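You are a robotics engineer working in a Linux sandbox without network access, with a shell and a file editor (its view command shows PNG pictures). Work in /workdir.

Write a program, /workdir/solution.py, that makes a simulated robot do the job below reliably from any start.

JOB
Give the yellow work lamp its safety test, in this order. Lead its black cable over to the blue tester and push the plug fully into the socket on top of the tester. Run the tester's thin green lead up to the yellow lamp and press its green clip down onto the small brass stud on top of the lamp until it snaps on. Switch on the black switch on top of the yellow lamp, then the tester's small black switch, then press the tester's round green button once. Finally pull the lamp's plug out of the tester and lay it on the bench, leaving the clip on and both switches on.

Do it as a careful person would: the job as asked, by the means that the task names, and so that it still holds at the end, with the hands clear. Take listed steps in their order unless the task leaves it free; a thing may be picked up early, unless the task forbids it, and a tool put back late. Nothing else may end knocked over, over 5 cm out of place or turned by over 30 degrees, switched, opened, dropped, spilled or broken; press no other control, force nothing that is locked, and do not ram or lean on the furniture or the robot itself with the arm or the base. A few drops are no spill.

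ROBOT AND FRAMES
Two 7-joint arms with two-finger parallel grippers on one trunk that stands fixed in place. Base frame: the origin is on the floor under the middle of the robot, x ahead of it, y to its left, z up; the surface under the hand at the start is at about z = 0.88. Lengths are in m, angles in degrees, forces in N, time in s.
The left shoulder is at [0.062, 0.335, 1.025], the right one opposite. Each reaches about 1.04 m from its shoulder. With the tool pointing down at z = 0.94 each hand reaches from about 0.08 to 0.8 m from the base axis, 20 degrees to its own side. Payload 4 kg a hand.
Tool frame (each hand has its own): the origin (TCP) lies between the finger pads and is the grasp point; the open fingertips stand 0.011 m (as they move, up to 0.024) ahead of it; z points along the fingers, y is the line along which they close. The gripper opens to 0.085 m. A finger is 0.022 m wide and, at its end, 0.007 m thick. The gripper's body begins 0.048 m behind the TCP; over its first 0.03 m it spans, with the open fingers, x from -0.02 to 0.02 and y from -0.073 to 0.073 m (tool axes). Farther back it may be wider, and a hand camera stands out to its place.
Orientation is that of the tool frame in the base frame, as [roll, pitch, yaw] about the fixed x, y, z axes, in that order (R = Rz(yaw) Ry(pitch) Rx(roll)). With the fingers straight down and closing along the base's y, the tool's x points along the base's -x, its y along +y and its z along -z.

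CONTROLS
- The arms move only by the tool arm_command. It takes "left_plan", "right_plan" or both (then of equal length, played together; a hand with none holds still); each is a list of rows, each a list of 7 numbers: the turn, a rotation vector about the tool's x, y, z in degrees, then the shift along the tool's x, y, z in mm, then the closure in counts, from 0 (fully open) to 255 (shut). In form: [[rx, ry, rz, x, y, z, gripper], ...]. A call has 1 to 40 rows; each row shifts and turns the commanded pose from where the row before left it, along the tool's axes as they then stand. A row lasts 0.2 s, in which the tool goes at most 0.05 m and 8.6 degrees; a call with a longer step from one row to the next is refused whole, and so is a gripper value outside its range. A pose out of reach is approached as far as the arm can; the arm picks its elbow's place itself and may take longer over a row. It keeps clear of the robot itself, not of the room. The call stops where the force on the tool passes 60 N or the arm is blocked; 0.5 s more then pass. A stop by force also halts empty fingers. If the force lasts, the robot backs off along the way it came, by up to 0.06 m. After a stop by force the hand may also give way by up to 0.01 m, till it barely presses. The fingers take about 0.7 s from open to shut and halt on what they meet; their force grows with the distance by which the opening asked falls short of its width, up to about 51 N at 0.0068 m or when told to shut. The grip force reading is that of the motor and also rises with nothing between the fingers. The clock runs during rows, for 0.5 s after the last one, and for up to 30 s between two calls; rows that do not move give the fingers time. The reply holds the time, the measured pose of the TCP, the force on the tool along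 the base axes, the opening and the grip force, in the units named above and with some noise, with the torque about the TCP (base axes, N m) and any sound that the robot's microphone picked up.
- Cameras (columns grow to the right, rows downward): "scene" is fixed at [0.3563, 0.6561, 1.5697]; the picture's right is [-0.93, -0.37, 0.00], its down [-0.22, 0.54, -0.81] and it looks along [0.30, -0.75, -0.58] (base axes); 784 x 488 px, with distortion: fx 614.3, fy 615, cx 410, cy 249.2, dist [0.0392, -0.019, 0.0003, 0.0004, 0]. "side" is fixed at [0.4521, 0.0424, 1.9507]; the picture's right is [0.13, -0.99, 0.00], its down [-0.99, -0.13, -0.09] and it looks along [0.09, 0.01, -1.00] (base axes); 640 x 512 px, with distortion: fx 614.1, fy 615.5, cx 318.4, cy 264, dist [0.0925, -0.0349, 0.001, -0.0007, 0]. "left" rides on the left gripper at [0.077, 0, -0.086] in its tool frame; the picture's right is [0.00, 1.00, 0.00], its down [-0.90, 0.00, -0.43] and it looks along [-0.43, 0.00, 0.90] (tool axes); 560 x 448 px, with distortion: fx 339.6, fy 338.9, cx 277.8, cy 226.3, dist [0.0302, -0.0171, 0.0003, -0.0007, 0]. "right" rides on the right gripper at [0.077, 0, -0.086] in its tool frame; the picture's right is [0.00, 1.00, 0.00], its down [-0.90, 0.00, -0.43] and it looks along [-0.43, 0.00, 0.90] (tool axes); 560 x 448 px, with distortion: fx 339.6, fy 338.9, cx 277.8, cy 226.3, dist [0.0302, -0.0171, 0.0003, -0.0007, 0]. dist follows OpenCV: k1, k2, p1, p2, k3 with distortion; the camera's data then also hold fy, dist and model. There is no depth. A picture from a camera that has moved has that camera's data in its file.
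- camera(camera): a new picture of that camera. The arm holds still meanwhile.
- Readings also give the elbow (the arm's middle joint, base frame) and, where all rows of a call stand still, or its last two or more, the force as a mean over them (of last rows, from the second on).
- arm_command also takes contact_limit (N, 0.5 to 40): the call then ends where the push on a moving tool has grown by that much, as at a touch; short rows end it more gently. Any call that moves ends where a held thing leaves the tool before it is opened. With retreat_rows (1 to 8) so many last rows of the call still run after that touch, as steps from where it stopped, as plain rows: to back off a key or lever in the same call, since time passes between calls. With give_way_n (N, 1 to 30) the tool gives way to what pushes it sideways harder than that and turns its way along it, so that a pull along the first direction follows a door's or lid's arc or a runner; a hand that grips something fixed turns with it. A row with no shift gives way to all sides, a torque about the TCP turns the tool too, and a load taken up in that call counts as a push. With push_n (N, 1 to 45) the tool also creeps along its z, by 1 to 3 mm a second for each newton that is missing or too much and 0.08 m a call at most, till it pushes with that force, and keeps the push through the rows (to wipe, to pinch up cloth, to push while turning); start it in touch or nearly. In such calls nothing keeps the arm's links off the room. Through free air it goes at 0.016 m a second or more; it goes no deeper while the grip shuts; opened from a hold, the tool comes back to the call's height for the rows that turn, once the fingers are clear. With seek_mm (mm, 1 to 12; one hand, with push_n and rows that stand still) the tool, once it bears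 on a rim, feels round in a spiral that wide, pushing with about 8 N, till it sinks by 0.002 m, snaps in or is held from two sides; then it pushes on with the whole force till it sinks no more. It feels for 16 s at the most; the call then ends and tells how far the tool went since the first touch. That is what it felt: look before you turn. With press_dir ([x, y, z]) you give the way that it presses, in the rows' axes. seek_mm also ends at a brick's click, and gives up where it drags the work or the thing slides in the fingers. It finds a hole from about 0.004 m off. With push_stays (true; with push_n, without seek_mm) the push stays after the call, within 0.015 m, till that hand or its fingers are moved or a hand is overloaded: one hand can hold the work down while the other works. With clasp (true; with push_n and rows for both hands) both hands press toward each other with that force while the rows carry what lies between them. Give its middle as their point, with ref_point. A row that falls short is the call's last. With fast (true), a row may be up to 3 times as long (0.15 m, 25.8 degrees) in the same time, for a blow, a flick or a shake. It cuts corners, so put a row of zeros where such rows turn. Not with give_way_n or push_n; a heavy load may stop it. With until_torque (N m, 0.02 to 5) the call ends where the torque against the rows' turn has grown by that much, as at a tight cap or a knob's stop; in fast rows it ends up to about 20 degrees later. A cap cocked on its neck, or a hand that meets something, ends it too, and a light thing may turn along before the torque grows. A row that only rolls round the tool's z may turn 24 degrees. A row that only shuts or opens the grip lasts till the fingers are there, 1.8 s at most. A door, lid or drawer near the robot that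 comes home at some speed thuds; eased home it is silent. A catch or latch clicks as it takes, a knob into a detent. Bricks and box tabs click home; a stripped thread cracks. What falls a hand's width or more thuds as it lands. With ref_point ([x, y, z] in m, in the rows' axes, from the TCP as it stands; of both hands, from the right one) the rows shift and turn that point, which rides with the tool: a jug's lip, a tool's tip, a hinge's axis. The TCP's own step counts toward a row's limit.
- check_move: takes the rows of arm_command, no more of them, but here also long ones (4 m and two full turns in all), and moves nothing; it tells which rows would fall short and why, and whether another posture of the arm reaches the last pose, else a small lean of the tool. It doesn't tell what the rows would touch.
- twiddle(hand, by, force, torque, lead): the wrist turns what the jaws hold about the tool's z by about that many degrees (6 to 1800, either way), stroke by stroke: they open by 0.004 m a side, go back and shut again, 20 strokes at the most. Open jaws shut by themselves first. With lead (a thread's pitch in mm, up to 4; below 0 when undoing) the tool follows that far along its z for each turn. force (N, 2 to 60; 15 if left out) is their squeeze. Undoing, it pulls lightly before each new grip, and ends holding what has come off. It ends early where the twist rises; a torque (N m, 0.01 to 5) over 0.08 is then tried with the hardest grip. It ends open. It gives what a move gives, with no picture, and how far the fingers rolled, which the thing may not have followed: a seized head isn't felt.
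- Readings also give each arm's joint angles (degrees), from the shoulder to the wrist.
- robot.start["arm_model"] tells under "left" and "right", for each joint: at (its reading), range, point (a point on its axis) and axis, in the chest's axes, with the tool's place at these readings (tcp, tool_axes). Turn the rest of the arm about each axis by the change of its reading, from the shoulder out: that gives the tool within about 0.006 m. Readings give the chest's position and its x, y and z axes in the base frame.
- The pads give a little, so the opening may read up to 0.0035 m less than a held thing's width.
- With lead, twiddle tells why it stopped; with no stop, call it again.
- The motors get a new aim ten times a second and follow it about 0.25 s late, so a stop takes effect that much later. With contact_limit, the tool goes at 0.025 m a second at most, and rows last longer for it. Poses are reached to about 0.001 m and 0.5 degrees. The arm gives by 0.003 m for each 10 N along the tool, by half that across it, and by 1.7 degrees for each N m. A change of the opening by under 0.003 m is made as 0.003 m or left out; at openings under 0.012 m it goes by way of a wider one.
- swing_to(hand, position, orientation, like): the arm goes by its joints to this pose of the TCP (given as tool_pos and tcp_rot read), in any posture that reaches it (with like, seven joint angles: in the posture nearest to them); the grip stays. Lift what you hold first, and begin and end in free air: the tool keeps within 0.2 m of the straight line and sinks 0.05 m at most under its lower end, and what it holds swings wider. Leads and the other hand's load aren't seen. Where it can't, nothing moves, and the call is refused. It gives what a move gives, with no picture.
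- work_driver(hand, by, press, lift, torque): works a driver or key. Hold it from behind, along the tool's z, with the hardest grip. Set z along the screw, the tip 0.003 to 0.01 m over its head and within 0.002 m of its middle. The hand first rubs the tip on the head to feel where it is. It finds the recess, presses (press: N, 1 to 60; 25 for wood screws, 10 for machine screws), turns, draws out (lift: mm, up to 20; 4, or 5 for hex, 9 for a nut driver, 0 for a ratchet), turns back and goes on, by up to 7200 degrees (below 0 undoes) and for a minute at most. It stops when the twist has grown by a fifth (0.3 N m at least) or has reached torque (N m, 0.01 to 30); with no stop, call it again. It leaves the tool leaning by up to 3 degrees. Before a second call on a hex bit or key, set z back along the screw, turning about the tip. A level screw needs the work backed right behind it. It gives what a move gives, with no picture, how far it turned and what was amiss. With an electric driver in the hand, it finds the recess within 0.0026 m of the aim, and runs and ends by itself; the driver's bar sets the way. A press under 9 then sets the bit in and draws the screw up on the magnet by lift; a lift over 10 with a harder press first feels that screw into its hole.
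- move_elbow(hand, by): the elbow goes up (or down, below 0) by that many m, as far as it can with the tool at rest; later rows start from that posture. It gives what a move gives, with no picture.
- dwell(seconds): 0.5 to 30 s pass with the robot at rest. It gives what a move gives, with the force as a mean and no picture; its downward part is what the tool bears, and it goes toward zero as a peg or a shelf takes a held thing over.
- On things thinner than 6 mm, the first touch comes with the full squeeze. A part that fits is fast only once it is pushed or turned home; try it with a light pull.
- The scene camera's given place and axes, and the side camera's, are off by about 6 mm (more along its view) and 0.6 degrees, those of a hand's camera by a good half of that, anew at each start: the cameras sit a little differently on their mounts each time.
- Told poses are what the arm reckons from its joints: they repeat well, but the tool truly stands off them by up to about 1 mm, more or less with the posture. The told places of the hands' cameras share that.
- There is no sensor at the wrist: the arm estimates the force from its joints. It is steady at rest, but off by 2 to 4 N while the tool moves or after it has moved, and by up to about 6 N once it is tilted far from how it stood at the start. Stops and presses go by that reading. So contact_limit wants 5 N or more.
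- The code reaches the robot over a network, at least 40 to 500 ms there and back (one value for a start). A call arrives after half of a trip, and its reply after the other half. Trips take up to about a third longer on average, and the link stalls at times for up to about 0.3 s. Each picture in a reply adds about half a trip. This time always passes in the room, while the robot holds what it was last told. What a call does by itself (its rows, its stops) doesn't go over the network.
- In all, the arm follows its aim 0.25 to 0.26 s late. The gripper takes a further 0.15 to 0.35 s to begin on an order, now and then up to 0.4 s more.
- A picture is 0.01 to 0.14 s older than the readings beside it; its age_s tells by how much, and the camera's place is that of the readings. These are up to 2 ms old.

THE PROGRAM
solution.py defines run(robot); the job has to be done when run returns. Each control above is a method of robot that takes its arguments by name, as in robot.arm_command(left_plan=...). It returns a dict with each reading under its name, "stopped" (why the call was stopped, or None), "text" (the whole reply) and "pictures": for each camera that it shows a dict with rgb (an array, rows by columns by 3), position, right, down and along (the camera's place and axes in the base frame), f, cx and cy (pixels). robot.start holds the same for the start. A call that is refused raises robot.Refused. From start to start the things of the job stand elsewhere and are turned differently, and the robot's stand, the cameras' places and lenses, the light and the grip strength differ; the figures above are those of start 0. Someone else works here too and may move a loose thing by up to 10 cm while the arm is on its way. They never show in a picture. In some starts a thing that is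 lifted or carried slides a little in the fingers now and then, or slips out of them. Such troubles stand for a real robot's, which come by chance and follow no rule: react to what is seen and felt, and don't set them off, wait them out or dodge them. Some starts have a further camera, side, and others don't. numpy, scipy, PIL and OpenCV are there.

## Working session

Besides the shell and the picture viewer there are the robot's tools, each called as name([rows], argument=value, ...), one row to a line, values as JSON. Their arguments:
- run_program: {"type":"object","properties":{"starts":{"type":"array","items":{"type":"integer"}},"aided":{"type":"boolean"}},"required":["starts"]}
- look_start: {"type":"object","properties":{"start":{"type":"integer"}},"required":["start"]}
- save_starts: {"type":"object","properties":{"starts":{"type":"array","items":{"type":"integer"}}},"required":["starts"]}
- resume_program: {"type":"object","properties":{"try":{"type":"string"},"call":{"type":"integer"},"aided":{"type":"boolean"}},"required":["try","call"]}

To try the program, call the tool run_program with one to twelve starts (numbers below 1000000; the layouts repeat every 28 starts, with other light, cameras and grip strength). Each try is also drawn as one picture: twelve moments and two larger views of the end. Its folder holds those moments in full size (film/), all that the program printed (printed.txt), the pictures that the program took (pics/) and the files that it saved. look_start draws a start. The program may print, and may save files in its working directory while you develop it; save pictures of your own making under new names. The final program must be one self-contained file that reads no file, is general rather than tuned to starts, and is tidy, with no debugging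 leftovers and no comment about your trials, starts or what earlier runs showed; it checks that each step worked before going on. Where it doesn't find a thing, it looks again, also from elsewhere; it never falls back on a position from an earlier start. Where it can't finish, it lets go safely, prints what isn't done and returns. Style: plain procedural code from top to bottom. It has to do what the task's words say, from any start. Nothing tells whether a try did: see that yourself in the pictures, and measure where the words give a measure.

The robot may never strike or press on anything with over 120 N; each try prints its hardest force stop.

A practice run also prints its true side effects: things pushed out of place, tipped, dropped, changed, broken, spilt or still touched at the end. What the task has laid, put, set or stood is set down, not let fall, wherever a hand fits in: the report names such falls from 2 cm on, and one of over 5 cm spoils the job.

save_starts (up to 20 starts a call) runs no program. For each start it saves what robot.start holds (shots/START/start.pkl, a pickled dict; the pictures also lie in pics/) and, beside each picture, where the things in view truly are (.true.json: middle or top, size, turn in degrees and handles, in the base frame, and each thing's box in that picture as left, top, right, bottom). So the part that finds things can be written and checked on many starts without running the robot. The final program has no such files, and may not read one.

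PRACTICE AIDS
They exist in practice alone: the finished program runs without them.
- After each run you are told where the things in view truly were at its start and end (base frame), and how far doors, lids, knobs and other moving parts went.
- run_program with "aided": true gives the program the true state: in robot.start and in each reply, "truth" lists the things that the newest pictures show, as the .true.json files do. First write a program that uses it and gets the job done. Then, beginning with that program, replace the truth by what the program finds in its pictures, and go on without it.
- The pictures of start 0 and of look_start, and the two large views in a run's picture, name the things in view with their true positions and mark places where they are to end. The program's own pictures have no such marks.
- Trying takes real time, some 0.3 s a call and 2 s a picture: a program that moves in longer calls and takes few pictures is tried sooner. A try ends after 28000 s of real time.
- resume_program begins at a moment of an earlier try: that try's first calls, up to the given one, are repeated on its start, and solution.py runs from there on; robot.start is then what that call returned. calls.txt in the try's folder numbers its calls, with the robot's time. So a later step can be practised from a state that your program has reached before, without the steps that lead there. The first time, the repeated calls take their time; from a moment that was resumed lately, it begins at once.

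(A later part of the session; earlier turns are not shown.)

```bash
cd /workdir; cat dev/parts/60_find.py
```

```text
# ---------------------------------------------------------------- finding the things

# A shape is its colour, its convex parts, and the height in its own frame under which its outline is not used.
SHAPES = {
    "tester": ("blue", [rounded_box((0.0835, 0.132, 0.03), 0.0095, (0, 0.0685, 0.0304))], 0.045),
    "lamp": ("yellow", [rounded_box((0.06, 0.025, 0.03), 0.008, (0, 0, 0.1397))], 0.155),
    "switch": ("black", [rounded_box((0.0057, 0.0037, 0.01), 0.0016, (0, 0, 0.01))], -1),
    "plug": ("black", [rounded_box(PLUG_HALF, 0.006),
                       rod((0, 1, 0), ((0, -0.019, 0.001), 0.0054), ((0, -0.034, 0.001), 0.0054))], -1),
    "clip": ("green", [rod(UP, ((0, 0, -0.012), 0.0113), ((0, 0, 0.0144), 0.01), ((0, 0, 0.017), 0.008)),
                       rod((0, 1, 0), ((0, -0.01, -0.0103), 0.0037), ((0, -0.02, -0.0103), 0.0037))], -1),
}
ON_BENCH = (0.01, 0.01, 0.0002, 0.1, 0.1, 6)


def survey(shift=0.0):
    """Both hands look over the bench from several poses, and so do the fixed cameras."""
    for hand in HANDS:
        want_fingers(hand, OPEN)
        if not park(hand):
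            return
    views = [take_picture(camera) for camera in known["fixed cameras"]]
    for position, heading, tilt in SURVEY:
        move_both({hand: mirrored(hand, np.array(position) + [shift, 0, 0], heading, tilt) for hand in HANDS})
        views += [take_picture(hand) for hand in HANDS]
    move_both({hand: rest_pose(hand) for hand in HANDS})
    for hand in HANDS:
        if hand not in known["mount error"]:
            calibrate(hand, [view for view in views if view["camera"] == hand])
    known["survey"] = views
    find_lamp(views)
    for place in likely_places(views, "red", [BENCH_Z + 0.165], (0.116, 0.048)):
        known["other lamp"] = shifted(place, -0.165 * UP)


def patch(view, image, middle, radius):
    """An image's values on a level square round a point, with their places and distances from it."""
    steps = np.arange(-radius, radius, 0.0004)
    points = grid(middle[0] + steps, middle[1] + steps, middle[2])
    pixels = project(view, points)
    clear = in_picture(view, pixels).all() and not hidden(view["pose"][:3, 3], middle, view["screens"])
    return sample(image, pixels), points, np.linalg.norm(points - middle, axis=-1) if clear else None


def find_tester():
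    """Places the tester by the outline of its case and then by the two holes of its socket."""
    views = [view for view in known["survey"] if view["camera"] in HANDS]
    for place in likely_places(known["survey"], "blue", [BENCH_Z + 0.06], (0.26, 0.16)):
        for yaw in (-90, 90):
            pose = place @ frame(turn(UP, yaw)) @ frame(position=(0, -0.0685, -0.06))
            pose, share = fit(views, SHAPES["tester"], pose, ON_BENCH)
            middles = []
            for view in views:
                black, points, away = patch(view, tone(view, "black"), placed(pose, SOCKET), 0.018)
                if away is not None:
                    holes = np.clip(black + 0.3, 0, 1) * (away < 0.018)
                    if 100 < holes.sum() < 500:
                        middles.append(np.average(points.reshape(-1, 3), axis=0, weights=holes.ravel()))
            if share > 0.3 and len(middles) >= 2:
                known["tester"] = frame(pose[:3, :3], np.median(middles, axis=0) - SOCKET)
                return True
    return False


def stud_evidence(views, lamp):
    """Above zero where the pictures show a dark spot at the stud's place on the lamp, below where they show none."""
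    evidence = 0.0
    for view in views:
        bright, _, away = patch(view, view["rgb"][..., :2].sum(axis=-1), placed(lamp, STUD), 0.016)
        green = patch(view, tone(view, "green"), placed(lamp, STUD), 0.008)[0]
        if away is not None and green.max() < 0.5:
            contrast = 1 - bright[away < 0.004].mean() / np.median(bright[(away > 0.013) & (away < 0.016)])
            evidence += np.clip(contrast - 0.08, -0.08, 0.15)
    return evidence


def place_lamp(pose, views):
    """Notes the lamp's pose: with the clip, once that is on, and till then turned round if the stud is opposite."""
    turned = pose @ frame(turn(UP, 180))
    if known["clip is on"]:
        known["clip"] = pose @ inverse(known["lamp"]) @ known["clip"]
    elif stud_evidence(views, turned) > stud_evidence(views, pose) + 0.04:
        pose = turned
    known["lamp"] = pose


def find_lamp(views):
    near = [view for view in views if view["camera"] in HANDS]
    for place in likely_places(views, "yellow", [BENCH_Z + 0.165], (0.116, 0.048)):
        pose, share = fit(near, SHAPES["lamp"], shifted(place, -0.165 * UP), ON_BENCH, (25, 16, 12, 8, 5, 3, 2))
        if share > 0.3:
            sides = (pose, pose @ frame(turn(UP, 180)))
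            place_lamp(min(sides, key=lambda side: turn_between(side, known.get("lamp", pose))), near)
            return True
    return False


def look_at(hand, target, distance, wish, load=None, leave_out=(), unseen=()):
    """A picture of target from a free pose; wish gives a cost for the direction from target to the camera."""
    poses = np.array([viewing_pose(target, distance, heading, tilt)
                      for heading in range(-135, 136, 15) for tilt in range(10, 61, 10)])
    cameras = poses[:, :3, :3] @ CAMERA_PLACE + poses[:, :3, 3]
    cost = 2 * awkwardness(hand, poses, OPEN if load is None else opening(hand), load, leave_out)
    cost += wish(unit(cameras - target)) + distance_between(poses, aim(hand)) + turn_between(poses, aim(hand)) / 150
    rim = target + 0.02 * np.array([level(degrees) for degrees in range(0, 360, 60)])
    screens = obstacles(leave_out + unseen)
    for index in np.flatnonzero(np.isfinite(cost)):
        cost[index] += 4 * hidden(cameras[index], rim, screens).mean()
    for index in np.argsort(cost)[:min(3, np.isfinite(cost).sum())]:
        before = known["reading"]
        if travel(hand, poses[index], load, leave_out):
            return take_picture(hand)
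        if known["reading"]["stopped"] and known["reading"] is not before:
            break
    return None


def from_above(directions):
    return (angle_between(directions, UP) / 25) ** 2


def nearer_hand(target):
    return min(HANDS, key=lambda hand: np.linalg.norm(target - shoulder(hand)))


def check_lamp(hand, load=None, leave_out=()):
    """Looks at the lamp from above and places it anew, wherever it now stands."""
    for _ in range(3):
        before = known["lamp"]
        view = look_at(hand, placed(before, LAMP_PIVOT), 0.22, from_above, load, leave_out, ("lamp switch", "clip"))
        if view is None:
            return None
        pose, share = fit([view], SHAPES["lamp"], before, ON_BENCH, (25, 12, 8, 5, 3, 2))
        if share > 0.5 and distance_between(pose, before) < 0.02:
            place_lamp(pose, [view])
            return view
        if not find_lamp([view]):
            find_lamp([view] + [take_picture(camera) for camera in known["fixed cameras"] + [other_hand(hand)]])
    return None


def resting_poses(name, position):
    """Ways in which the plug or the clip may lie here, each with a handicap for how seldom it does."""
    if name == "plug":
        leans = [(turn((1, 0, 0), tilt), 0.0) for tilt in (0, 20, 40, 70, -25, -70)]
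        leans += [(turn((0, 1, 0), roll), 0.03) for roll in (-90, 90)]
    else:
        leans = [(np.eye(3), 0.0)] + [(turn((0, 1, 0), 90) @ turn(UP, roll), 0.03) for roll in range(0, 360, 60)]
    return [(frame(turn(UP, yaw) @ lean, position), handicap) for lean, handicap in leans for yaw in range(0, 360, 20)]


def contrast(views, shape, pose):
    """A rough measure of how well a shape covers its colour and no more."""
    colour, parts, _ = shape
    total = 0.0
    for view in views:
        points, normals = outline(view, parts, pose, 4.0)
        if len(points):
            pixels = project(view, placed(pose, points))[:, None] + np.array([-4, 4])[:, None] * normals[:, None]
            inside, outside = np.clip(sample(tone(view, colour), pixels), 0, 1).mean(axis=0)
            total += inside - 0.5 * outside
    return total


def pose_in(views, name, position):
    """The pose of the plug or the clip near a position, and the share of its outline that fits."""
    shape = SHAPES[name]
    ball = (shape[0], [rounded_box(np.full(3, 0.0205 if name == "plug" else 0.013), 0.0205 if name == "plug" else 0.013)], -1)
    middle = fit(views, ball, frame(position=position), (0.01, 0.01, 0.01, 0, 0, 0), (24, 16, 12))[0][:3, 3]
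    guesses = sorted(resting_poses(name, middle), key=lambda guess: guess[1] - contrast(views, shape, guess[0]))
    fits = [fit(views, shape, pose, (0.005, 0.005, 0.005, 12, 8, 12)) + (handicap,) for pose, handicap in guesses[:10]]
    pose, share, _ = max(fits, key=lambda entry: entry[1] - entry[2])
    if name == "plug":
        lowest = [placed(side, np.vstack([PIN_TIPS, *shape[1]]))[:, 2].min() for side in (pose, pose @ frame(turn((0, 1, 0), 180)))]
        if lowest[0] < BENCH_Z - 0.005 or abs(lowest[1] - BENCH_Z) < abs(lowest[0] - BENCH_Z) - 0.006:
            pose = pose @ frame(turn((0, 1, 0), 180))
    return pose, share


def cable_near(views, middle):
    """Points round a place that are black in all of these views, and not for a known thing: a cable."""
    steps = np.arange(-0.06, 0.061, 0.003)
    heights = np.arange(max(BENCH_Z + 0.003, middle[2] - 0.03), middle[2] + 0.07, 0.003)
    points = np.array([grid(middle[0] + steps, middle[1] + steps, height) for height in heights])
    dark = boxes_of("plate", "foot", "yoke", "switch", "plug")
    black = len(views) > 1
    for view in views:
        pixels = project(view, points.reshape(len(heights), -1, 3))
        black = black & (sample(cv2.dilate(tone(view, "black"), np.ones((3, 3))), pixels) > 0.5)
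    points = points.reshape(len(heights), -1, 3)[black]
    for view in views:
        origin = view["pose"][:3, 3]
        points = points[~hidden(origin, origin + 3 * (points - origin), view["screens"] + dark)]
    return points


def places_for(name, views, count):
    """Where these views suggest the plug or the clip: on the bench, on the tester, in the socket or on the lamp."""
    size, heights = (0.036, (0.018, 0.031, 0.08, 0.109)) if name == "plug" else (0.022, (0.016, 0.076, 0.19))
    solids = boxes_of("head", "foot", "yoke", "plate", "tester", "socket", "button", "outlet", "gun", "wall")
    places = likely_places(views, SHAPES[name][0], BENCH_Z + np.array(heights), (size, size), count, solids)
    return [place[:3, 3] for place in places if np.linalg.norm(place[:3, 3] - placed(known["tester"], BUTTON)) > 0.03]


def socket_goals():
    """The plug's two poses in the socket, each with a cost; its cable had better leave toward the wall."""
    return [(known["tester"] @ frame(turn(UP, yaw), PLUG_HOME), cost) for yaw, cost in ((90, 0), (-90, 4))]


def plug_in_socket():
    return "plug" in known and distance_between(known["plug"], socket_goals()[0][0]) < 0.017


def socket_is_filled(views):
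    """Whether it is black where the top of a seated plug would be; that holds also with the cable lying across."""
    top = placed(known["tester"], PLUG_HOME + PLUG_HALF * UP)
    patches = [patch(view, tone(view, "black"), top, 0.011) for view in views]
    shares = [np.mean(black > 0.3) for black, _, away in patches if away is not None]
    return len(shares) > 0 and min(shares) > 0.8


def close_views(hand, place):
    """A view of a place from above and another from well aside."""
    first = look_at(hand, place, 0.2, from_above)
    if first is None:
        return []
    sight = first["pose"][:3, 3] - place
    second = look_at(hand, place, 0.2, lambda ways: (np.maximum(42 - angle_between(ways, sight), 0) / 12) ** 2)
    return [view for view in (first, second) if view]


def map_cable(hand, name, views):
    """Notes where the black cable runs near a thing; beside the clip, a third view tells that more exactly."""
    middle = known[name][:3, 3]
    known["cable"] = cable_near(views, middle)
    if name == "clip" and np.sum(np.linalg.norm(known["cable"] - middle, axis=1) < 0.04) > 10:
        across = unit(np.cross(*(view["pose"][:3, 3] - middle for view in views)))
        third = look_at(hand, middle, 0.22, lambda ways: (np.maximum(0.55 - np.abs(ways @ across), 0) / 0.12) ** 2,
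                        unseen=(name,))
        if third:
            known["cable"] = cable_near(views + [third], middle)


def look_closely(name, place, least_share, allowance=0.0):
    """Places the plug or the clip from close views of a place; tells whether it is there.

    That share of its outline has to fit, less the allowance if it lies right at the place.
    """
    hand = nearer_hand(place)
    want_fingers(hand, OPEN)
    if distance_between(aim(other_hand(hand)), frame(position=place)) < 0.35:
        park(other_hand(hand))
    views = close_views(hand, place)
    for near in places_for(name, views, 2) if views else []:
        pose, share = pose_in(views, name, near)
        share += allowance * (math.dist(pose[:3, 3], place) < 0.03)
        if share > least_share and room_at(pose[:3, 3], obstacles()) > 0.005:
            known[name] = pose
            break
    if name == "plug" and name not in known and socket_is_filled(views):
        fits = [fit(views, SHAPES[name], goal, (0.001, 0.001, 0.005, 2, 2, 2)) for goal, _ in socket_goals()]
        known[name] = max(fits, key=lambda entry: entry[1])[0]
    if name in known:
        map_cable(hand, name, views)
    return name in known


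def find_loose(name):
    """Finds the plug or the clip: where it was last, else by the views of the whole bench, else by new ones."""
    least_share = 0.62 if name == "plug" else 0.5
    if name in known and look_closely(name, known.pop(name)[:3, 3], least_share, 0.15):
        return True
    for shift in (None, 0.0, 0.05):
        if shift is not None:
            survey(shift)
            least_share -= 0.07
        if any(look_closely(name, place, least_share) for place in places_for(name, known["survey"], 4)[:3]):
            return True
    return False


def switch_is_on(view, pivot):
    off, on = (fit([view], SHAPES["switch"], pivot @ frame(turn((1, 0, 0), lean)), (0.001,) * 3 + (2,) * 3, (4, 2))[1]
               for lean in (30, -30))
    return on > max(off, 0.2)
```

```bash
cd /workdir; cat dev/parts/70_carry.py
```

```text
# ---------------------------------------------------------------- picking up and carrying

# The opening for coming in, and balls that cover the thing, in its own frame.
JAWS = {"plug": 0.062, "clip": 0.042}
BULK = {"plug": np.array([[0, 0, -0.004, 0.028]]), "clip": np.array([[0, 0, -0.004, 0.013], [0, 0, 0.006, 0.013]])}


def grip_pose(middle, around, lean, depth, width):
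    """A tool pose from above a thing, closing along its y turned by around; the fingertips pass middle by depth."""
    rotation = turn(UP, around) @ turn((0, 1, 0), -lean) @ np.diag([1.0, -1.0, -1.0])
    return backed(frame(rotation, middle), tip_reach(width) - depth)


def grips_for(name):
    """Tool poses in the thing's own frame that hold it well, and a cost for each."""
    grips = []
    for lean in range(-70, 71, 10):
        depth = (0.0112 - 0.011 * abs(math.sin(math.radians(lean)))) / math.cos(math.radians(lean))
        cost = ((lean - 15) / 50) ** 2
        if name == "clip":
            grips += [(grip_pose((0, 0, 0.006), around, lean, depth, 0.023), cost) for around in range(0, 360, 20)]
        else:
            grips += [(grip_pose((0, 0, 0), around, lean, depth, 0.036), cost) for around in (90, 270)]
    if name == "plug":
        for around, side, lean in itertools.product((0, 180), (-1, 1), range(40, 141, 10)):
            grips.append((grip_pose((0, 0, 0), around, side * lean, -0.0075, 0.04), 4 + (lean / 60) ** 2))
    return np.array([grip for grip, _ in grips]), np.array([cost for _, cost in grips])


def width_in(name, grip):
    """The opening that the jaws read when they hold nothing but the thing."""
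    return 0.0222 if name == "clip" else 0.0402 if abs(grip[1, 1]) > 0.7 else 0.0363


def skewed(grips, skews):
    """Each grip turned round the thing by each skew (degrees about the tool's axes); closing jaws set it straight."""
    return np.array([[frame(Rotation.from_rotvec(grip[:3, :3] @ skew, degrees=True).as_matrix()) @ grip
                      for skew in skews] for grip in grips])


def load_of(name, hold):
    return np.c_[placed(hold, BULK[name][:, :3]), BULK[name][:, 3]]


def cost_of_working(hand, name, poses, width):
    """A cost for gripping or letting go at these tool poses; off the bench, that goes with a hard push or pull."""
    at_work, drawn_back = (awkwardness(hand, tools, width, None, (name, "other arm"))
                           for tools in (shifted(poses, 0.002 * UP), backed(poses, 0.055)))
    return 0.7 * at_work + 0.5 * drawn_back + effort(hand, poses) * (poses[:, 2, 3] > BENCH_Z + 0.1)


def cost_of_placing(hand, name, poses):
    return cost_of_working(hand, name, poses, JAWS[name] - 0.01)


def cable_in_jaws(pose, width):
    """A cost for the cable that the fingers would meet on their way to this pose, and more if it runs across them."""
    x, y, z = placed(inverse(pose), known["cable"]).T
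    near = (np.abs(x) < 0.025) & (np.abs(y) < width / 2 + 0.009) & (z > -0.1) & (z < 0.026)
    if near.sum() < 5:
        return 0.0
    course = np.linalg.eigh(np.cov(x[near], y[near]))[1][:, -1]
    return math.sqrt(np.clip((0.016 - np.abs(x[near])) / 0.008, 0, 1).sum()) * (0.3 + course[0] ** 2)


def cost_of_picking(hand, name, poses):
    """A cost for gripping a thing at these tool poses; the socket takes a pull that needs the wrist near the body."""
    costs = cost_of_working(hand, name, poses, JAWS[name])
    for index in np.flatnonzero(np.isfinite(costs)):
        costs[index] += cable_in_jaws(poses[index], JAWS[name])
    for tried_hand, tried in known["tried"]:
        alike = (distance_between(poses, tried) < 0.02) * np.clip(1.5 - turn_between(poses, tried) / 22, 0, 2)
        costs += alike * (2.5 if tried_hand == hand else 0.5)
    if name == "plug" and plug_in_socket():
        wrists = backed(poses, WRIST_TO_TCP)[:, :2, 3]
        costs += ((np.linalg.norm(wrists - shoulder(hand)[:2], axis=1) - 0.44) / 0.04) ** 2
    return costs


def plan_carry(name, goals):
    """Ways to take a thing to one of the goals (each a pose and a cost), the best first.

    Each is a hand, the tool's pose for closing on the thing and its pose once shut, both in the thing's frame.
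    """
    grips, grip_costs = grips_for(name)
    angles = (0, -18, 18) if name == "plug" and not plug_in_socket() else (0,)
    skews = np.array(list(itertools.product(angles, (0,), angles)))
    picks, plans = skewed(grips, skews), []
    for hand in HANDS:
        costs = cost_of_picking(hand, name, known[name] @ picks.reshape(-1, 4, 4)).reshape(len(grips), -1)
        costs += grip_costs[:, None] + np.abs(skews).sum(axis=1) / 6
        skew, costs = costs.argmin(axis=1), costs.min(axis=1)
        usable = np.argsort(costs)[:min(40, np.isfinite(costs).sum())]
        if len(usable) and goals:
            places = np.array([goal @ grips[usable] for goal, _ in goals])
            onward = cost_of_placing(hand, name, places.reshape(-1, 4, 4)).reshape(len(goals), -1)
            onward += np.array([[cost] for _, cost in goals])
            onward += (turn_between(places, known[name] @ grips[usable]) / 120) ** 2
            plans += [(costs[index] + rest, hand, picks[index, skew[index]], grips[index])
                      for index, rest in zip(usable, onward.min(axis=0)) if np.isfinite(rest)]
    return [plan[1:] for plan in sorted(plans, key=lambda plan: plan[0])]


def best_goal(hand, name, goals):
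    """The goal that suits the way in which the hand holds the thing, or None."""
    places = np.array([goal @ inverse(known["hold"]) for goal, _ in goals])
    costs = cost_of_placing(hand, name, places) + [cost for _, cost in goals] + (turn_between(places, aim(hand)) / 120) ** 2
    return goals[np.argmin(costs)][0] if np.isfinite(costs.min()) else None


def bench_goals(name):
    """Poses on free parts of the bench behind and beside the tester, each with a cost; the plug may lie on its side."""
    stances = [(np.eye(3), 0.031 if name == "plug" else 0.017, 0)]
    if name == "plug":
        stances += [(turn((0, 1, 0), roll), PLUG_HALF[0], 8) for roll in (-90, 90)]
    goals = []
    for x, y, (stance, height, cost) in itertools.product((-0.1, 0.0, 0.15, 0.2), (0.11, 0.17, 0.23, 0.29), stances):
        spot = placed(known["tester"], (x, y, height))
        room = room_at(spot, obstacles(("bench", name)))
        if room > 0.045:
            cost += 8 * math.hypot(x - 0.16, y - 0.15) + 20 * max(0, 0.08 - room)
            for yaw in range(0, 360, 45) if stance[2, 2] > 0.5 else (90, 180):
                rotation = turn(UP, yaw) @ stance
                goals.append((frame(rotation, spot), cost + (wrapped(yaw - 135) / 120) ** 2 + 4 * rotation[0, 2]))
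    return goals


def holds(hand):
    """Whether the jaws are shut on the thing last gripped."""
    return known["closure"][hand] == 255 and opening(hand) > 0.75 * known["grip width"]


def let_go(hand, width):
    """Opens the fingers and draws them back."""
    set_fingers(hand, width)
    forget_strain(hand)
    move(hand, backed(aim(hand), 0.02), shifted(backed(aim(hand), 0.045), 0.015 * UP), pace=0.015)


def close_on(hand, name, pick, grip):
    """From just above the thing, places it once more and grips it; tells whether it alone is in the jaws."""
    view = take_picture(hand)
    if name == "plug" and plug_in_socket() and socket_is_filled([view]):
        pose = known[name]
    else:
        pose, share = fit([view], SHAPES[name], known[name], (0.002, 0.002, 0.001, 1, 1, 2), (14, 8, 5, 3, 2))
        if share < 0.3:
            return False
    if move(hand, backed(pose @ pick, 0.035), pose @ pick, pace=0.005, contact_limit=12) and not off_aim(hand):
        set_fingers(hand, 0)
        if abs(opening(hand) - width_in(name, grip)) < 0.0017:
            known.update({"hold": inverse(grip), "held": name, "grip width": opening(hand), "taken from": pose})
            del known[name]
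            return True
    let_go(hand, JAWS[name])
    return False


def take_hold(name, goals):
    """Grips the plug or the clip, fit for one of the goals or else for the bench; gives the hand, or None."""
    for hand, pick, grip in plan_carry(name, goals + [(goal, cost + 12) for goal, cost in bench_goals(name)])[:4]:
        want_fingers(hand, JAWS[name])
        if distance_between(aim(other_hand(hand)), known[name]) < 0.35:
            park(other_hand(hand))
        if travel(hand, backed(known[name] @ pick, 0.055)):
            if name == "plug" and plug_in_socket():
                swing_elbow_in(hand)
            if close_on(hand, name, pick, grip):
                return hand
            known["tried"].append((hand, known[name] @ pick))
            return None
        known["tried"].append((hand, known[name] @ pick))
    return None


def lift(hand):
    """Lifts what was just gripped back the way the fingers came; tells whether it came along."""
    out = shifted(backed(aim(hand), 0.03), 0.004 * UP)
    return move(hand, out, shifted(out, 0.02 * UP), pace=0.012) and holds(hand)


def check_hold(hand, name, views):
    """Measures how the thing sits in the fingers, from views of this very moment."""
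    pose, share = fit(views, SHAPES[name], measured(hand) @ known["hold"], (0.004, 0.004, 0.004, 5, 5, 5), (24, 16, 10, 6, 3, 2))
    if share > 0.3:
        known["hold"] = inverse(measured(hand)) @ pose
    return share > 0.3


def held_pose(hand):
    return measured(hand) @ known["hold"]


def carry(hand, name, goal):
    """Takes the held thing to a pose, keeping it low; tells whether it is there and still held."""
    def height(route):
        return 3 * max(0, route[:, 2, 3].max() - max(route[-1, 2, 3], aim(hand)[2, 3]))

    return travel(hand, goal @ inverse(known["hold"]), load_of(name, known["hold"]), pace=0.025, extra_cost=height) and holds(hand)


def lead_round_lamp(hand, goal):
    """Where the lamp is in the way, takes the plug past it on the side that does not wind the cable round it."""
    lamp = known["lamp"][:3, 3]
    here, there = bearing(held_pose(hand)[:3, 3] - lamp), bearing(goal[:3, 3] - lamp)
    wound, sweep = wrapped(here - bearing(known["lamp"][:3, 1])), wrapped(there - here)
    if abs(wound + sweep) > 230:
        sweep -= math.copysign(360, sweep)
    if abs(sweep) < 110:
        return True
    halfway = [frame(pose[:3, :3], lamp + reach * level(here + sweep / 2) + rise * UP)
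               for pose in between(held_pose(hand), goal, (0, 0.25, 0.5, 0.75, 1))
               for reach in (0.09, 0.11, 0.14) for rise in (0.09, 0.13, 0.17, 0.21, 0.24)]
    tools = np.array(halfway) @ inverse(known["hold"])
    costs = awkwardness(hand, tools, opening(hand), load_of("plug", known["hold"]))
    costs += [5 * pose[2, 3] - 10 * math.dist(pose[:2, 3], lamp[:2]) for pose in halfway]
    return not np.isfinite(costs.min()) or carry(hand, "plug", halfway[np.argmin(costs)])


def lay_down(hand, name):
    """Sets the held thing down on a free part of the bench, or failing that right below, and lets go of it."""
    goals = bench_goals(name)
    if name == "clip" and known["taken from"][2, 3] < BENCH_Z + 0.03:
        goals.append((known["taken from"], -5))
    for _ in range(3):
        goal = best_goal(hand, name, goals) if goals and holds(hand) else None
        if goal is None or carry(hand, name, shifted(goal, 0.02 * UP)):
            break
        goals = [entry for entry in goals if distance_between(entry[0], goal) > 0.01]
    if holds(hand):
        move(hand, shifted(aim(hand), (BENCH_Z + 0.005 - held_pose(hand)[2, 3]) * UP), pace=0.003, contact_limit=6)
    if holds(hand):
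        known[name] = held_pose(hand)
    let_go(hand, JAWS[name])


def put_away(hand, name):
    """After a try that failed: lays down what is still held, and looks over the bench anew."""
    lay_down(hand, name)
    survey()
```

```bash
cd /workdir; cat dev/parts/80_steps.py dev/parts/99_run.py; cat dev/trace.py
```

```text
# ---------------------------------------------------------------- the steps of the test

def above_home(pose):
    return pose[2, 3] - placed(known["tester"], PLUG_HOME)[2]


def seated(pose):
    return min((goal for goal, _ in socket_goals()), key=lambda goal: turn_between(goal, pose))


def push_plug_home(hand):
    """Pushes the held plug down into the socket, feeling for the holes if its pins stand on the face."""
    listen()
    move(hand, shifted(aim(hand), -(above_home(held_pose(hand)) + 0.002) * UP), pace=0.002, contact_limit=8)
    if above_home(held_pose(hand)) > 0.016:
        press(hand, 15, seek_mm=6)
    if above_home(held_pose(hand)) > 0.016:
        return False
    press_till_snap(hand, (25, 45))
    known["plug"] = held_pose(hand)
    let_go(hand, JAWS["plug"] - 0.008)
    return True


def insert_plug(hand):
    """Takes the held plug to the socket, lines it up with the help of the other hand's camera and pushes it in."""
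    goal = best_goal(hand, "plug", socket_goals())
    if not (lift(hand) and lead_round_lamp(hand, socket_goals()[0][0] if goal is None else goal)) or goal is None:
        return False
    for _ in range(2):
        if not carry(hand, "plug", shifted(goal, 0.042 * UP)):
            return False
        closing = measured(hand)[:3, 1]
        side = look_at(other_hand(hand), held_pose(hand)[:3, 3], 0.24, lambda ways: 4 * (1 - np.abs(ways @ closing)))
        check_hold(hand, "plug", [view for view in (take_picture(hand), side) if view])
        settle_at(hand, shifted(goal, 0.024 * UP) @ inverse(known["hold"]))
        if not holds(hand):
            return False
        if push_plug_home(hand):
            return True
        move(hand, shifted(aim(hand), 0.03 * UP), pace=0.01)
    return False


def look_at_plug():
    """Checks on the plug in the socket with both hands' cameras, from where they are, or else looks for it."""
    views = [take_picture(hand) for hand in HANDS]
    if heard("snap") and socket_is_filled(views):
        return True
    pose, share = fit(views, SHAPES["plug"], known["plug"], (0.003, 0.003, 0.006, 4, 4, 4), (16, 10, 6, 3, 2))
    if share < 0.3:
        return socket_is_filled(views) or find_loose("plug")
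    known["plug"] = pose
    return True


def hover_over(top, leave_out):
    """Brings shut fingertips over a point; gives the hand and the pose in which they touch it."""
    poses = np.array([backed(tool_pose(top, heading, tilt), tip_reach(0))
                      for heading in range(-90, 91, 15) for tilt in (0, 10, 20)])
    choices = []
    for hand in HANDS:
        costs = awkwardness(hand, poses, 0.0, None, leave_out + ("other arm",)) + angle_between(poses[:, :3, 2], -UP) / 20
        costs += distance_between(poses, aim(hand)) + turn_between(poses, aim(hand)) / 200
        costs += (angle_between(poses[:, :3, 0], (1, 0, 0)) / 90) ** 2
        choices += [(cost, hand, pose) for cost, pose in zip(costs, poses) if np.isfinite(cost)]
    for _, hand, pose in sorted(choices, key=lambda choice: choice[0])[:4]:
        park(other_hand(hand))
        want_fingers(hand, 0)
        if travel(hand, shifted(pose, 0.05 * UP)):
            return hand, pose
    return None, None


def press_on_plug():
    """Presses a plug that stands in the socket down with the fingertips."""
    hand, touch = hover_over(placed(known["plug"], PLUG_HALF * UP), ("plug", "socket"))
    if hand:
        move(hand, shifted(touch, 0.01 * UP), pace=0.015)
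        move(hand, shifted(touch, -0.02 * UP), pace=0.003, contact_limit=10)
        press_till_snap(hand, (25, 45))
        move(hand, shifted(aim(hand), 0.07 * UP), pace=0.02)


def plug_in():
    """The plug is home once it snaps in, or when it looks home and hard presses bring no snap."""
    presses = 0
    for _ in range(9):
        if plug_in_socket():
            press_on_plug()
            presses += 1
        elif not find_loose("plug"):
            return False
        elif not plug_in_socket():
            hand = take_hold("plug", socket_goals())
            if hand and not insert_plug(hand):
                put_away(hand, "plug")
        if plug_in_socket() and not look_at_plug():
            return False
        if plug_in_socket() and (heard("snap") or presses > 2 and above_home(known["plug"]) < 0.002):
            known["plug"] = seated(known["plug"])
            return True
    return False


def stud_goals():
    """The clip's poses on the stud; its lead had better leave toward the tester and clear of the switch."""
    home = placed(known["lamp"], CLIP_HOME)
    to_tester, to_switch = bearing(placed(known["tester"], LEAD_START) - home), bearing(-known["lamp"][:3, 0])
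    return [(frame(turn(UP, lead + 90), home), (wrapped(lead - to_tester) / 100) ** 2 + 2 * (abs(wrapped(lead - to_switch)) < 50))
            for lead in range(0, 360, 20)]


def snap_clip(hand):
    """Takes the held clip to the stud and presses till it snaps."""
    for _ in range(2):
        view = holds(hand) and check_lamp(hand, load_of("clip", known["hold"]))
        goal = best_goal(hand, "clip", stud_goals()) if view and holds(hand) else None
        if goal is None or not carry(hand, "clip", shifted(goal, 0.02 * UP)):
            return False
        check_hold(hand, "clip", [take_picture(hand)])
        settle_at(hand, shifted(goal, 0.008 * UP) @ inverse(known["hold"]))
        listen()
        move(hand, shifted(aim(hand), -0.02 * UP), pace=0.002, contact_limit=6)
        touches = holds(hand) and abs(held_pose(hand)[2, 3] - goal[2, 3]) < 0.011
        if touches and not press_till_snap(hand, (18, 30)):
            press(hand, 20, seek_mm=4)
            press_till_snap(hand, (45,))
        if heard("snap"):
            known["clip"] = goal
            let_go(hand, JAWS["clip"] - 0.004)
            return True
        move(hand, shifted(aim(hand), 0.03 * UP), pace=0.01)
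    return False


def clip_is_on(view):
    pose, share = fit([view], SHAPES["clip"], known["clip"], (0.002, 0.002, 0.002, 2, 2, 20), (12, 8, 5, 3, 2))
    return share > 0.3 and distance_between(pose, known["clip"]) < 0.005


def clip_on():
    for _ in range(5):
        if not find_loose("clip"):
            return False
        if heard("snap") and np.linalg.norm(known["clip"][:3, 3] - placed(known["lamp"], CLIP_HOME)) < 0.006:
            known["clip is on"] = True
            return True
        hand = take_hold("clip", stud_goals())
        if hand is None:
            continue
        if not (lift(hand) and snap_clip(hand)):
            put_away(hand, "clip")
        elif clip_is_on(take_picture(hand)):
            known["clip is on"] = True
            return True
    return False


def pivot_of(name):
    """The frame at a switch's pivot: the lever turns about x, and toward y for on."""
    if name == "lamp":
        return known["lamp"] @ frame(position=LAMP_PIVOT)
    return known["tester"] @ frame(turn(UP, -90), TESTER_PIVOT)


def switch_strokes():
    """Ways to grip a lever and turn it over, as tool poses in its pivot's frame, and a cost for each."""
    corners = [(x, y, tip_reach(0.02)) for x in (-0.011, 0.011) for y in (-0.019, 0.019)]
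    leans = np.array([frame(turn((1, 0, 0), lean)) for lean in (30, 15, 0, -15)])
    strokes, costs = [], []
    for around, lean in itertools.product(range(0, 360, 15), range(-70, 71, 10)):
        for height in np.arange(0.012, 0.0211, 0.001):
            stroke = leans @ grip_pose((0, 0, height), around, lean, 0.007, 0.01)
            if min(placed(pose, corners)[:, 2].min() for pose in stroke) > 0.001:
                strokes.append([backed(stroke[0], 0.04), *stroke, backed(stroke[-1], 0.04)])
                costs.append(100 * height + abs(math.sin(math.radians(2 * around))) / 2)
                break
    return np.array(strokes), np.array(costs)


def turn_lever(hand, name, stroke):
    """Grips the lever and turns it about its pivot, which neither pushes nor tips what it sits on."""
    want_fingers(hand, 0.022)
    if not travel(hand, pivot_of(name) @ stroke[0]):
        return False
    if name == "lamp":
        pose, share = fit([take_picture(hand)], SHAPES["lamp"], known["lamp"], (0.002, 0.002, 0.0002, 0.1, 0.1, 1))
        if share < 0.3:
            return False
        place_lamp(pose, [])
    poses = pivot_of(name) @ stroke
    if not np.isfinite(trace(hand, [poses[1:]], 0.022, None, (f"{name} switch", "lamp head", "tester"))[0]):
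        return False
    listen()
    if move(hand, poses[1], pace=0.005, contact_limit=8):
        set_fingers(hand, 0)
        if 0.005 < opening(hand) < 0.02:
            move(hand, *poses[2:5], pace=0.015)
        set_fingers(hand, 0.022)
    forget_strain(hand)
    move(hand, backed(aim(hand), 0.04), pace=0.015)
    return switch_is_on(take_picture(hand), pivot_of(name)) or heard("click")


def switch_on(name):
    strokes, stroke_costs = switch_strokes()
    tried = {hand: np.zeros(len(strokes)) for hand in HANDS}
    for attempt in range(5):
        if attempt and name == "lamp":
            view = check_lamp(nearer_hand(known["lamp"][:3, 3]))
            if view and switch_is_on(view, pivot_of(name)):
                return True
        poses = pivot_of(name) @ strokes
        costs = {}
        for hand in HANDS:
            cost = awkwardness(hand, poses.reshape(-1, 4, 4), 0.022, None, (f"{name} switch", "lamp head" if name == "lamp" else "tester", "other arm"))
            costs[hand] = cost.reshape(len(poses), -1).mean(axis=1) + stroke_costs + tried[hand]
            costs[hand] += distance_between(poses[:, 0], aim(hand)) + turn_between(poses[:, 0], aim(hand)) / 200
        hand = min(HANDS, key=lambda hand: costs[hand].min())
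        best = np.argmin(costs[hand])
        if not np.isfinite(costs[hand][best]):
            return False
        park(other_hand(hand))
        if turn_lever(hand, name, strokes[best]):
            return True
        tried[hand] += 2 * (turn_between(strokes[:, 1], strokes[best, 1]) < 25)
    return False


def display(hand):
    """What the tester's display shows, as a unit vector of grey values."""
    view, steps = take_picture(hand), np.linspace(-1, 1, 60)
    points = placed(known["tester"], DISPLAY + grid(0.016 * steps, 0.045 * steps, 0.0))
    grey = sample(cv2.GaussianBlur(view["rgb"][..., 1], (0, 0), 1.5), project(view, points)).ravel()
    return unit(grey - grey.mean())


def run_test():
    """Presses the button once and waits till the display changes again, at the test's end."""
    hand, touch = hover_over(placed(known["tester"], BUTTON), ("button", "tester"))
    if hand is None:
        return False
    ready = display(hand)
    for limit in (12, 25, 40):
        listen()
        move(hand, shifted(touch, 0.01 * UP), pace=0.015)
        move(hand, shifted(touch, -0.02 * UP), pace=0.003, contact_limit=limit)
        move(hand, shifted(touch, 0.05 * UP), pace=0.02)
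        running = display(hand)
        if heard("click") or running @ ready < 0.8:
            for _ in range(6):
                call("dwell", seconds=2)
                if display(hand) @ running < 0.8:
                    break
            return True
    return False


def pull_plug(hand):
    """Pulls the gripped plug straight up; tells whether it came out and is still held."""
    start = aim(hand)
    if move(hand, shifted(start, 0.024 * UP), pace=0.003):
        move(hand, shifted(start, 0.055 * UP), pace=0.008)
    forget_strain(hand)
    return holds(hand) and above_home(held_pose(hand)) > 0.03


def plug_on_bench():
    return known["plug"][2, 3] < BENCH_Z + 0.037


def unplug():
    known["cable"] = np.zeros((0, 3))
    for _ in range(6):
        in_socket = plug_in_socket()
        hand = take_hold("plug", [])
        if hand and (pull_plug(hand) if in_socket else lift(hand)):
            check_hold(hand, "plug", [take_picture(hand)])
            lay_down(hand, "plug")
        elif hand:
            known["tried"].append((hand, aim(hand)))
            known["plug"] = held_pose(hand) if holds(hand) else known["taken from"]
            let_go(hand, JAWS["plug"])
        if not find_loose("plug"):
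            return False
        if plug_on_bench():
            return True
    return False


def get_ready():
    for hand in HANDS:
        if measured(hand)[2, 3] < 1.2:
            move(hand, shifted(measured(hand), 0.07 * UP))
        swing_to_rest(hand)
    for shift in (0.0, 0.05, -0.05):
        survey(shift)
        if "lamp" in known and find_tester():
            return True
    return False


def still_set():
    """Whether the clip and both switches have stayed on."""
    hand = nearer_hand(placed(known["tester"], TESTER_PIVOT))
    park(other_hand(hand))
    tester = look_at(hand, placed(known["tester"], TESTER_PIVOT), 0.24, from_above, unseen=("tester switch",))
    hand = nearer_hand(known["lamp"][:3, 3])
    park(other_hand(hand))
    lamp = check_lamp(hand)
    if not (tester and lamp):
        return False
    return clip_is_on(lamp) and switch_is_on(lamp, pivot_of("lamp")) and switch_is_on(tester, pivot_of("tester"))


def clear_away():
    """Lays down whatever is still held and takes both hands out of the way."""
    for hand in HANDS:
        if holds(hand):
            lay_down(hand, known["held"])
    for hand in HANDS:
        park(hand)


def run(robot):
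    start = robot.start
    known.clear()
    known.update({"robot": robot, "reading": start, "model": start["arm_model"],
                  "chest": np.array(start["chest position"]), "random": np.random.default_rng(0),
                  "fixed cameras": [camera for camera in start["pictures"] if camera not in HANDS],
                  "closure": dict.fromkeys(HANDS, 0), "grip width": OPEN, "mount error": {}, "gain": {},
                  "sounds": [], "tried": [], "clip is on": False})
    known["aim"] = {hand: measured(hand) for hand in HANDS}
    steps = [("find the tester and the lamp", get_ready),
             ("plug the lamp into the tester", plug_in),
             ("snap the clip onto the stud", clip_on),
             ("switch the lamp on", lambda: switch_on("lamp")),
             ("switch the tester on", lambda: switch_on("tester")),
             ("press the test button", run_test),
             ("unplug the lamp and lay the plug on the bench", unplug),
             ("see that the clip and both switches are still on", still_set)]
    try:
        while steps and steps[0][1]():
            print("Done:", steps.pop(0)[0])
    except (robot.Refused, ArithmeticError, LookupError, ValueError, cv2.error) as trouble:
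        print("Giving up:", repr(trouble))
    for words, _ in steps:
        print("Not done:", words)
    clear_away()


# ---- development tracing
import pickle, time as _time, builtins, traceback
_LINES = []
def _log(*a): _LINES.append(" ".join(map(str, a)))
def print(*a): _log(*a); builtins.print(*a)
LOG = {"views": [], "depth": 0}
def _short(x):
    if isinstance(x, np.ndarray) and x.shape == (4, 4):
        return f"[{np.round(x[:3, 3] * 1000, 1).tolist()} {np.round(Rotation.from_matrix(x[:3, :3]).as_euler('xyz', degrees=True), 1).tolist()}]"
    if isinstance(x, np.ndarray): return str(np.round(x, 3).tolist()) if x.size < 7 else f"arr{x.shape}"
    if isinstance(x, dict): return f"v{x.get('id')}" if 'rgb' in x else 'dict'
    if isinstance(x, (list, tuple)): return "(" + ",".join(_short(y) for y in x[:3]) + (f"..{len(x)})" if len(x) > 3 else ")")
    if isinstance(x, float): return f"{x:.3f}"
    return 'fn' if callable(x) else str(x)
def _say(*a): _log(f"{known['reading']['time_s']:6.1f}", "  " * LOG["depth"], *a)
def _wrap(name, enter=True):
    f = globals()[name]
    def g(*a, **k):
        if enter: _say(name, *[_short(x) for x in a]); LOG["depth"] += 1
        t = _time.process_time()
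        try: r = f(*a, **k)
        finally:
            if enter: LOG["depth"] -= 1
        if not (name == 'fit' and LOG.get('quiet')):
            _say(name, *([] if enter else [_short(x) for x in a if not (isinstance(x, tuple) and len(x) in (3, 6))][:3]), "->", _short(r), *([f"cpu {_time.process_time() - t:.1f}"] if _time.process_time() - t > 0.5 else []))
        return r
    globals()[name] = g
_pose_in = pose_in
def pose_in(*a):
    LOG['quiet'] = True
    try: return _pose_in(*a)
    finally: LOG['quiet'] = False
for _n in "swing_elbow_in close_on still_set pull_plug map_cable survey find_tester find_lamp find_loose check_lamp take_hold lay_down insert_plug push_plug_home snap_clip turn_lever lead_round_lamp switch_on run_test press_on_plug put_away unplug".split(): _wrap(_n)
for _n in "fit pose_in likely_places plan_carry best_goal switch_is_on socket_is_filled clip_is_on stud_evidence cable_near travel".split(): _wrap(_n, False)
_move = move
def move(hand, *poses, **k):
    q = joints(hand)[None]; a = arm_chain(hand, q)[0][0]
    if len(poses) == 3 and 'contact_limit' not in k:
        for p in poses:
            for g in between(a, p, np.arange(1, 16) / 15): q = step_joints(hand, q, g[None], 3)
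            a = p
    r = _move(hand, *poses, **k)
    if len(poses) == 3 and 'contact_limit' not in k:
        e = np.linalg.norm(arm_chain(hand, q)[1][0, 3] - arm_chain(hand, joints(hand)[None])[1][0, 3])
        if e > 0.03: _say('ELBOW OFF', round(e, 3), 'predicted', np.round(q[0]).astype(int).tolist())
    return r
_display = display
def display(hand):
    d = _display(hand); _say('display', round(float(d @ LOG.get('d', d)), 2)); LOG['d'] = d; return d
class _Spy:
    def __init__(self, robot): self.r = robot; self.Refused = robot.Refused; self.start = robot.start; self.n = 0
    def __getattr__(self, name):
        def call(**k):
            self.n += 1
            r = getattr(self.r, name)(**k)
            if name == 'camera':
                LOG['truth'] = r.get('truth', []); return r
            hs = [h for h in HANDS if h + '_plan' in k or k.get('hand') == h] or ['left']; h = hs[0]
            extra = [l[:60] for l in r['text'].split('\n') if l and not l.startswith(('left_', 'right_', 'left joints', 'right joints', 'chest', 'time_s', 'stops so'))]
            _log(f"{r['time_s']:6.1f}", "  " * LOG["depth"], f"#{self.n}", name[:5], ''.join(x[0].upper() for x in hs), len(k.get(h + '_plan', [])), {a: b for a, b in k.items() if a in ('push_n', 'seek_mm', 'contact_limit')} or '',
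                  np.round(np.array(r[h + '_tool_pos']) * 1000, 1).tolist(), r[h + '_tcp_rot'], 'q', np.round(r[h + '_joint angles']).astype(int).tolist(), 'F', r[h + '_wrist_force'], 'w', r[h + '_width'], extra or '')
            return r
        return call
_take_picture = take_picture
def take_picture(camera):
    v = _take_picture(camera); v['id'] = known['robot'].n; v['truth'] = LOG.get('truth'); LOG['views'].append(v)
    ts = [f"{t['name'].split()[-1]} {t['centre']} y{t.get('yaw')} t{t.get('tilt')}" for t in v['truth'] or [] if t['name'] in ('yellow task lamp plug', 'green earth clip', 'yellow task lamp')]
    _say(f"#{v['id']} pic", camera, *(ts if LOG['depth'] != 1 or 'tester' in known else []))
    return v
_run = run
def run(robot):
    try: _run(_Spy(robot))
    finally:
        open('trace.txt', 'w').write("\n".join(_LINES) + "\n")
        keep = lambda v: {k: x for k, x in v.items() if k not in ('black', 'yellow', 'green', 'blue', 'red', 'rgb')}
        pickle.dump({'views': [keep(v) for v in LOG['views']], 'known': {k: x for k, x in known.items() if k not in ('robot', 'survey', 'reading')}}, open('views.pkl', 'wb'))
```

```bash
cd /workdir; ls runs | tail -30; cat dev/off.py; cat /tmp/t6.py; echo ------; cat /tmp/t7.py; echo -----; cat /tmp/t9.py; cat dev/lg.sh; cat dev/ed.py
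```

```text
012_start0
012_start1
012_start15
012_start23
013_start1
013_start13
013_start15
013_start18
013_start19
013_start20
013_start21
013_start23
013_start26
013_start27
013_start3
013_start8
014_start1
015_start1
016_start1
016_start15
016_start19
016_start2
016_start20
016_start3
016_start4
016_start5
016_start6
016_start7
016_start8
016_start9
import sys,os,pickle; sys.path.insert(0,'/workdir/dev')
import numpy as np
from rv import load_run, rgb
src=''.join(open('/workdir/dev/parts/'+f).read() for f in sorted(os.listdir('/workdir/dev/parts')) if f.endswith('.py')); exec(src)
def use_run(d):
    V,K=load_run(d); known.clear(); known.update(K)
    known['reading']={}
    for h in HANDS:
        known['aim'][h]=rest_pose(h); known['reading'][f'{h}_joint angles']=elbow_up(h,rest_pose(h)[None])[0]
    known['tried']=[]
    return V
def short(x): return f"[{np.round(x[:3, 3] * 1000, 1).tolist()} {np.round(Rotation.from_matrix(x[:3, :3]).as_euler('xyz', degrees=True), 1).tolist()}]"
def why(hand,pose,width,leave=()):
    q=elbow_up(hand,pose[None]); tool,p,_=arm_chain(hand,q); c,r=arm_balls(tool,p,width)
    best=min(((box_distance(b,c)[0]-r).min(),n,int((box_distance(b,c)[0]-r).argmin())) for n,b in named_boxes().items() if n not in leave)
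    return f"wrist {np.linalg.norm(pose[:3,3]-WRIST_TO_TCP*pose[:3,2]-shoulder(hand)):.3f} q {np.round(q[0]).astype(int).tolist()} room {best[0]:.3f} {best[1]} ball {best[2]}"
exec(open('/workdir/dev/off.py').read())
import time
for s in (15,20,1,8,19):
    V=use_run(f'/workdir/runs/013_start{s}'); known['cable']=known.get('cable',np.zeros((0,3)))
    if 'plug' not in known: known['plug']=socket_goals()[0][0]
    print(s, short(known['plug']), len(known['cable']))
    for g in (socket_goals(), bench_goals('plug')):
        t=time.time(); P=plan_carry('plug',g); print(len(g),len(P),round(time.time()-t,1))
        for h,p,gr in P[:3]: print('   ',h,short(known['plug']@p),short(gr),round(float(turn_between(p,gr))),why(h,known['plug']@p,0.062,('plug',)))
------
exec(open('/workdir/dev/off.py').read().replace("exec(src)","exec(src.replace('return [plan[1:] for plan in sorted','return [plan for plan in sorted'))"))
import glob
T=[]
for d in sorted(glob.glob('/workdir/runs/013_start*')):
    V=use_run(d); T.append(known['tester']); print(d[-7:],short(known['tester']),short(known['lamp']),short(known['other lamp']) if 'other lamp' in known else None)
rng=np.random.default_rng(1); known['cable']=np.zeros((0,3)); known.pop('clip',None)
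res=[]
for k in range(64):
    known['tester']=T[rng.integers(len(T))]
    while True:
        L=[np.r_[rng.uniform(0.4,0.88),rng.uniform(0.0,0.4),BENCH_Z] for _ in range(2)]
        P=np.r_[rng.uniform(0.68,0.93),rng.uniform(-0.19,0.25),BENCH_Z+0.031]
        known['lamp'],known['other lamp']=[frame(turn(UP,rng.uniform(0,360)),l) for l in L]
        known.pop('plug',None)
        if np.linalg.norm(L[0]-L[1])>0.2 and min(np.linalg.norm((P-l)[:2]) for l in L)>0.125 and room_at(P,obstacles(('bench',)))>0.04 and min(room_at(l+0.03*UP,boxes_of('tester','plate')) for l in L)>0.09: break
    R=turn(UP,rng.uniform(0,360))
    if rng.random()<0.1: R=R@turn((0,1,0),rng.choice([-72,72])); P[2]=BENCH_Z+0.021
    else: R=R@turn((1,0,0),rng.uniform(0,20))
    known['plug']=frame(R,P)
    a=plan_carry('plug',socket_goals()); b=plan_carry('plug',bench_goals('plug'))
    res.append((a[0][0] if a else np.inf,b[0][0] if b else np.inf))
    if not a and not b:
        G=grips_for("plug")[0]; print(short(known["tester"]))
        for p in known["plug"]@G:
            if p[2,2]<-0.3 and p[0,2]>0.0: print("   ",short(p),why("right",p,0.062,("plug",)))
    if not a or a[0][0]>20: print(k,np.round(res[-1],1),short(known['plug']),[np.round(l[:2],2).tolist() for l in L])
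res=np.array(res); print(np.round(np.sort(res[:,0]),0)); print(np.isinf(res).mean(axis=0))
-----
exec(open('/workdir/dev/off.py').read())
V=use_run('/workdir/runs/016_start19'); print(short(known['lamp']),short(known['clip']))
S,C=switch_strokes(); P=pivot_of('lamp')@S; print(S.shape)
for h in HANDS:
    c=awkwardness(h,P.reshape(-1,4,4),0.022,None,('lamp switch','lamp head','other arm')).reshape(len(P),-1)
    n=np.isfinite(c).sum(axis=1); print(h,np.bincount(n))
    for i in np.argsort(-n)[:5]:
        k=int(np.argmax(~np.isfinite(c[i]))); print('  ',n[i],k,short(P[i,k]),why(h,P[i,k],0.022,('lamp switch','lamp head')))
#!/bin/bash
# lg.sh rundir from to : compact log between two times
d=$1; f=$d/trace.txt; [ -f $f ] || f=$d/printed.txt
awk -v a=${2:-0} -v b=${3:-9999} '($1+0>=a && $1+0<=b) || /^(Done|Not|Trace)/' $f | grep -v "travel .*-> True\|likely_places\|stud_contrast" | sed -e 's/  */ /g; s/, /,/g; s/lamp \[[^]]*\] y[-0-9.]* t0 //; s/stopped in row/STOP/; s/: the force on the tool.*//; s/(([^)]*),([^)]*)\(,([^)]*)\)*\(\.\.[0-9]*\)*)/G/; s/\.0\([],]\)/\1/g' | cut -c1-${W:-190}
import re,sys
def sub(f,a,b,n=1):
    p=f'/workdir/dev/parts/{f}.py' if '/' not in f else f; s=open(p).read()
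    assert s.count(a)>=1,(f,a[:60]); assert n==0 or s.count(a)==n,(f,a[:60],s.count(a))
    open(p,'w').write(s.replace(a,b))
def func(f,name,new):
    p=f'/workdir/dev/parts/{f}.py'; s=open(p).read()
    m=re.search(rf'^def {name}\(.*?(?=^\S|\Z)',s[:],re.S|re.M) 
    start=m.start(); m2=re.compile(r'^\S',re.M).search(s,s.index('\n',start)+1)
    end=m2.start() if m2 else len(s)
    tail='\n\n' if m2 else ''
    open(p,'w').write(s[:start]+(new.strip('\n')+'\n'+tail if new.strip() else '')+s[end:])
```

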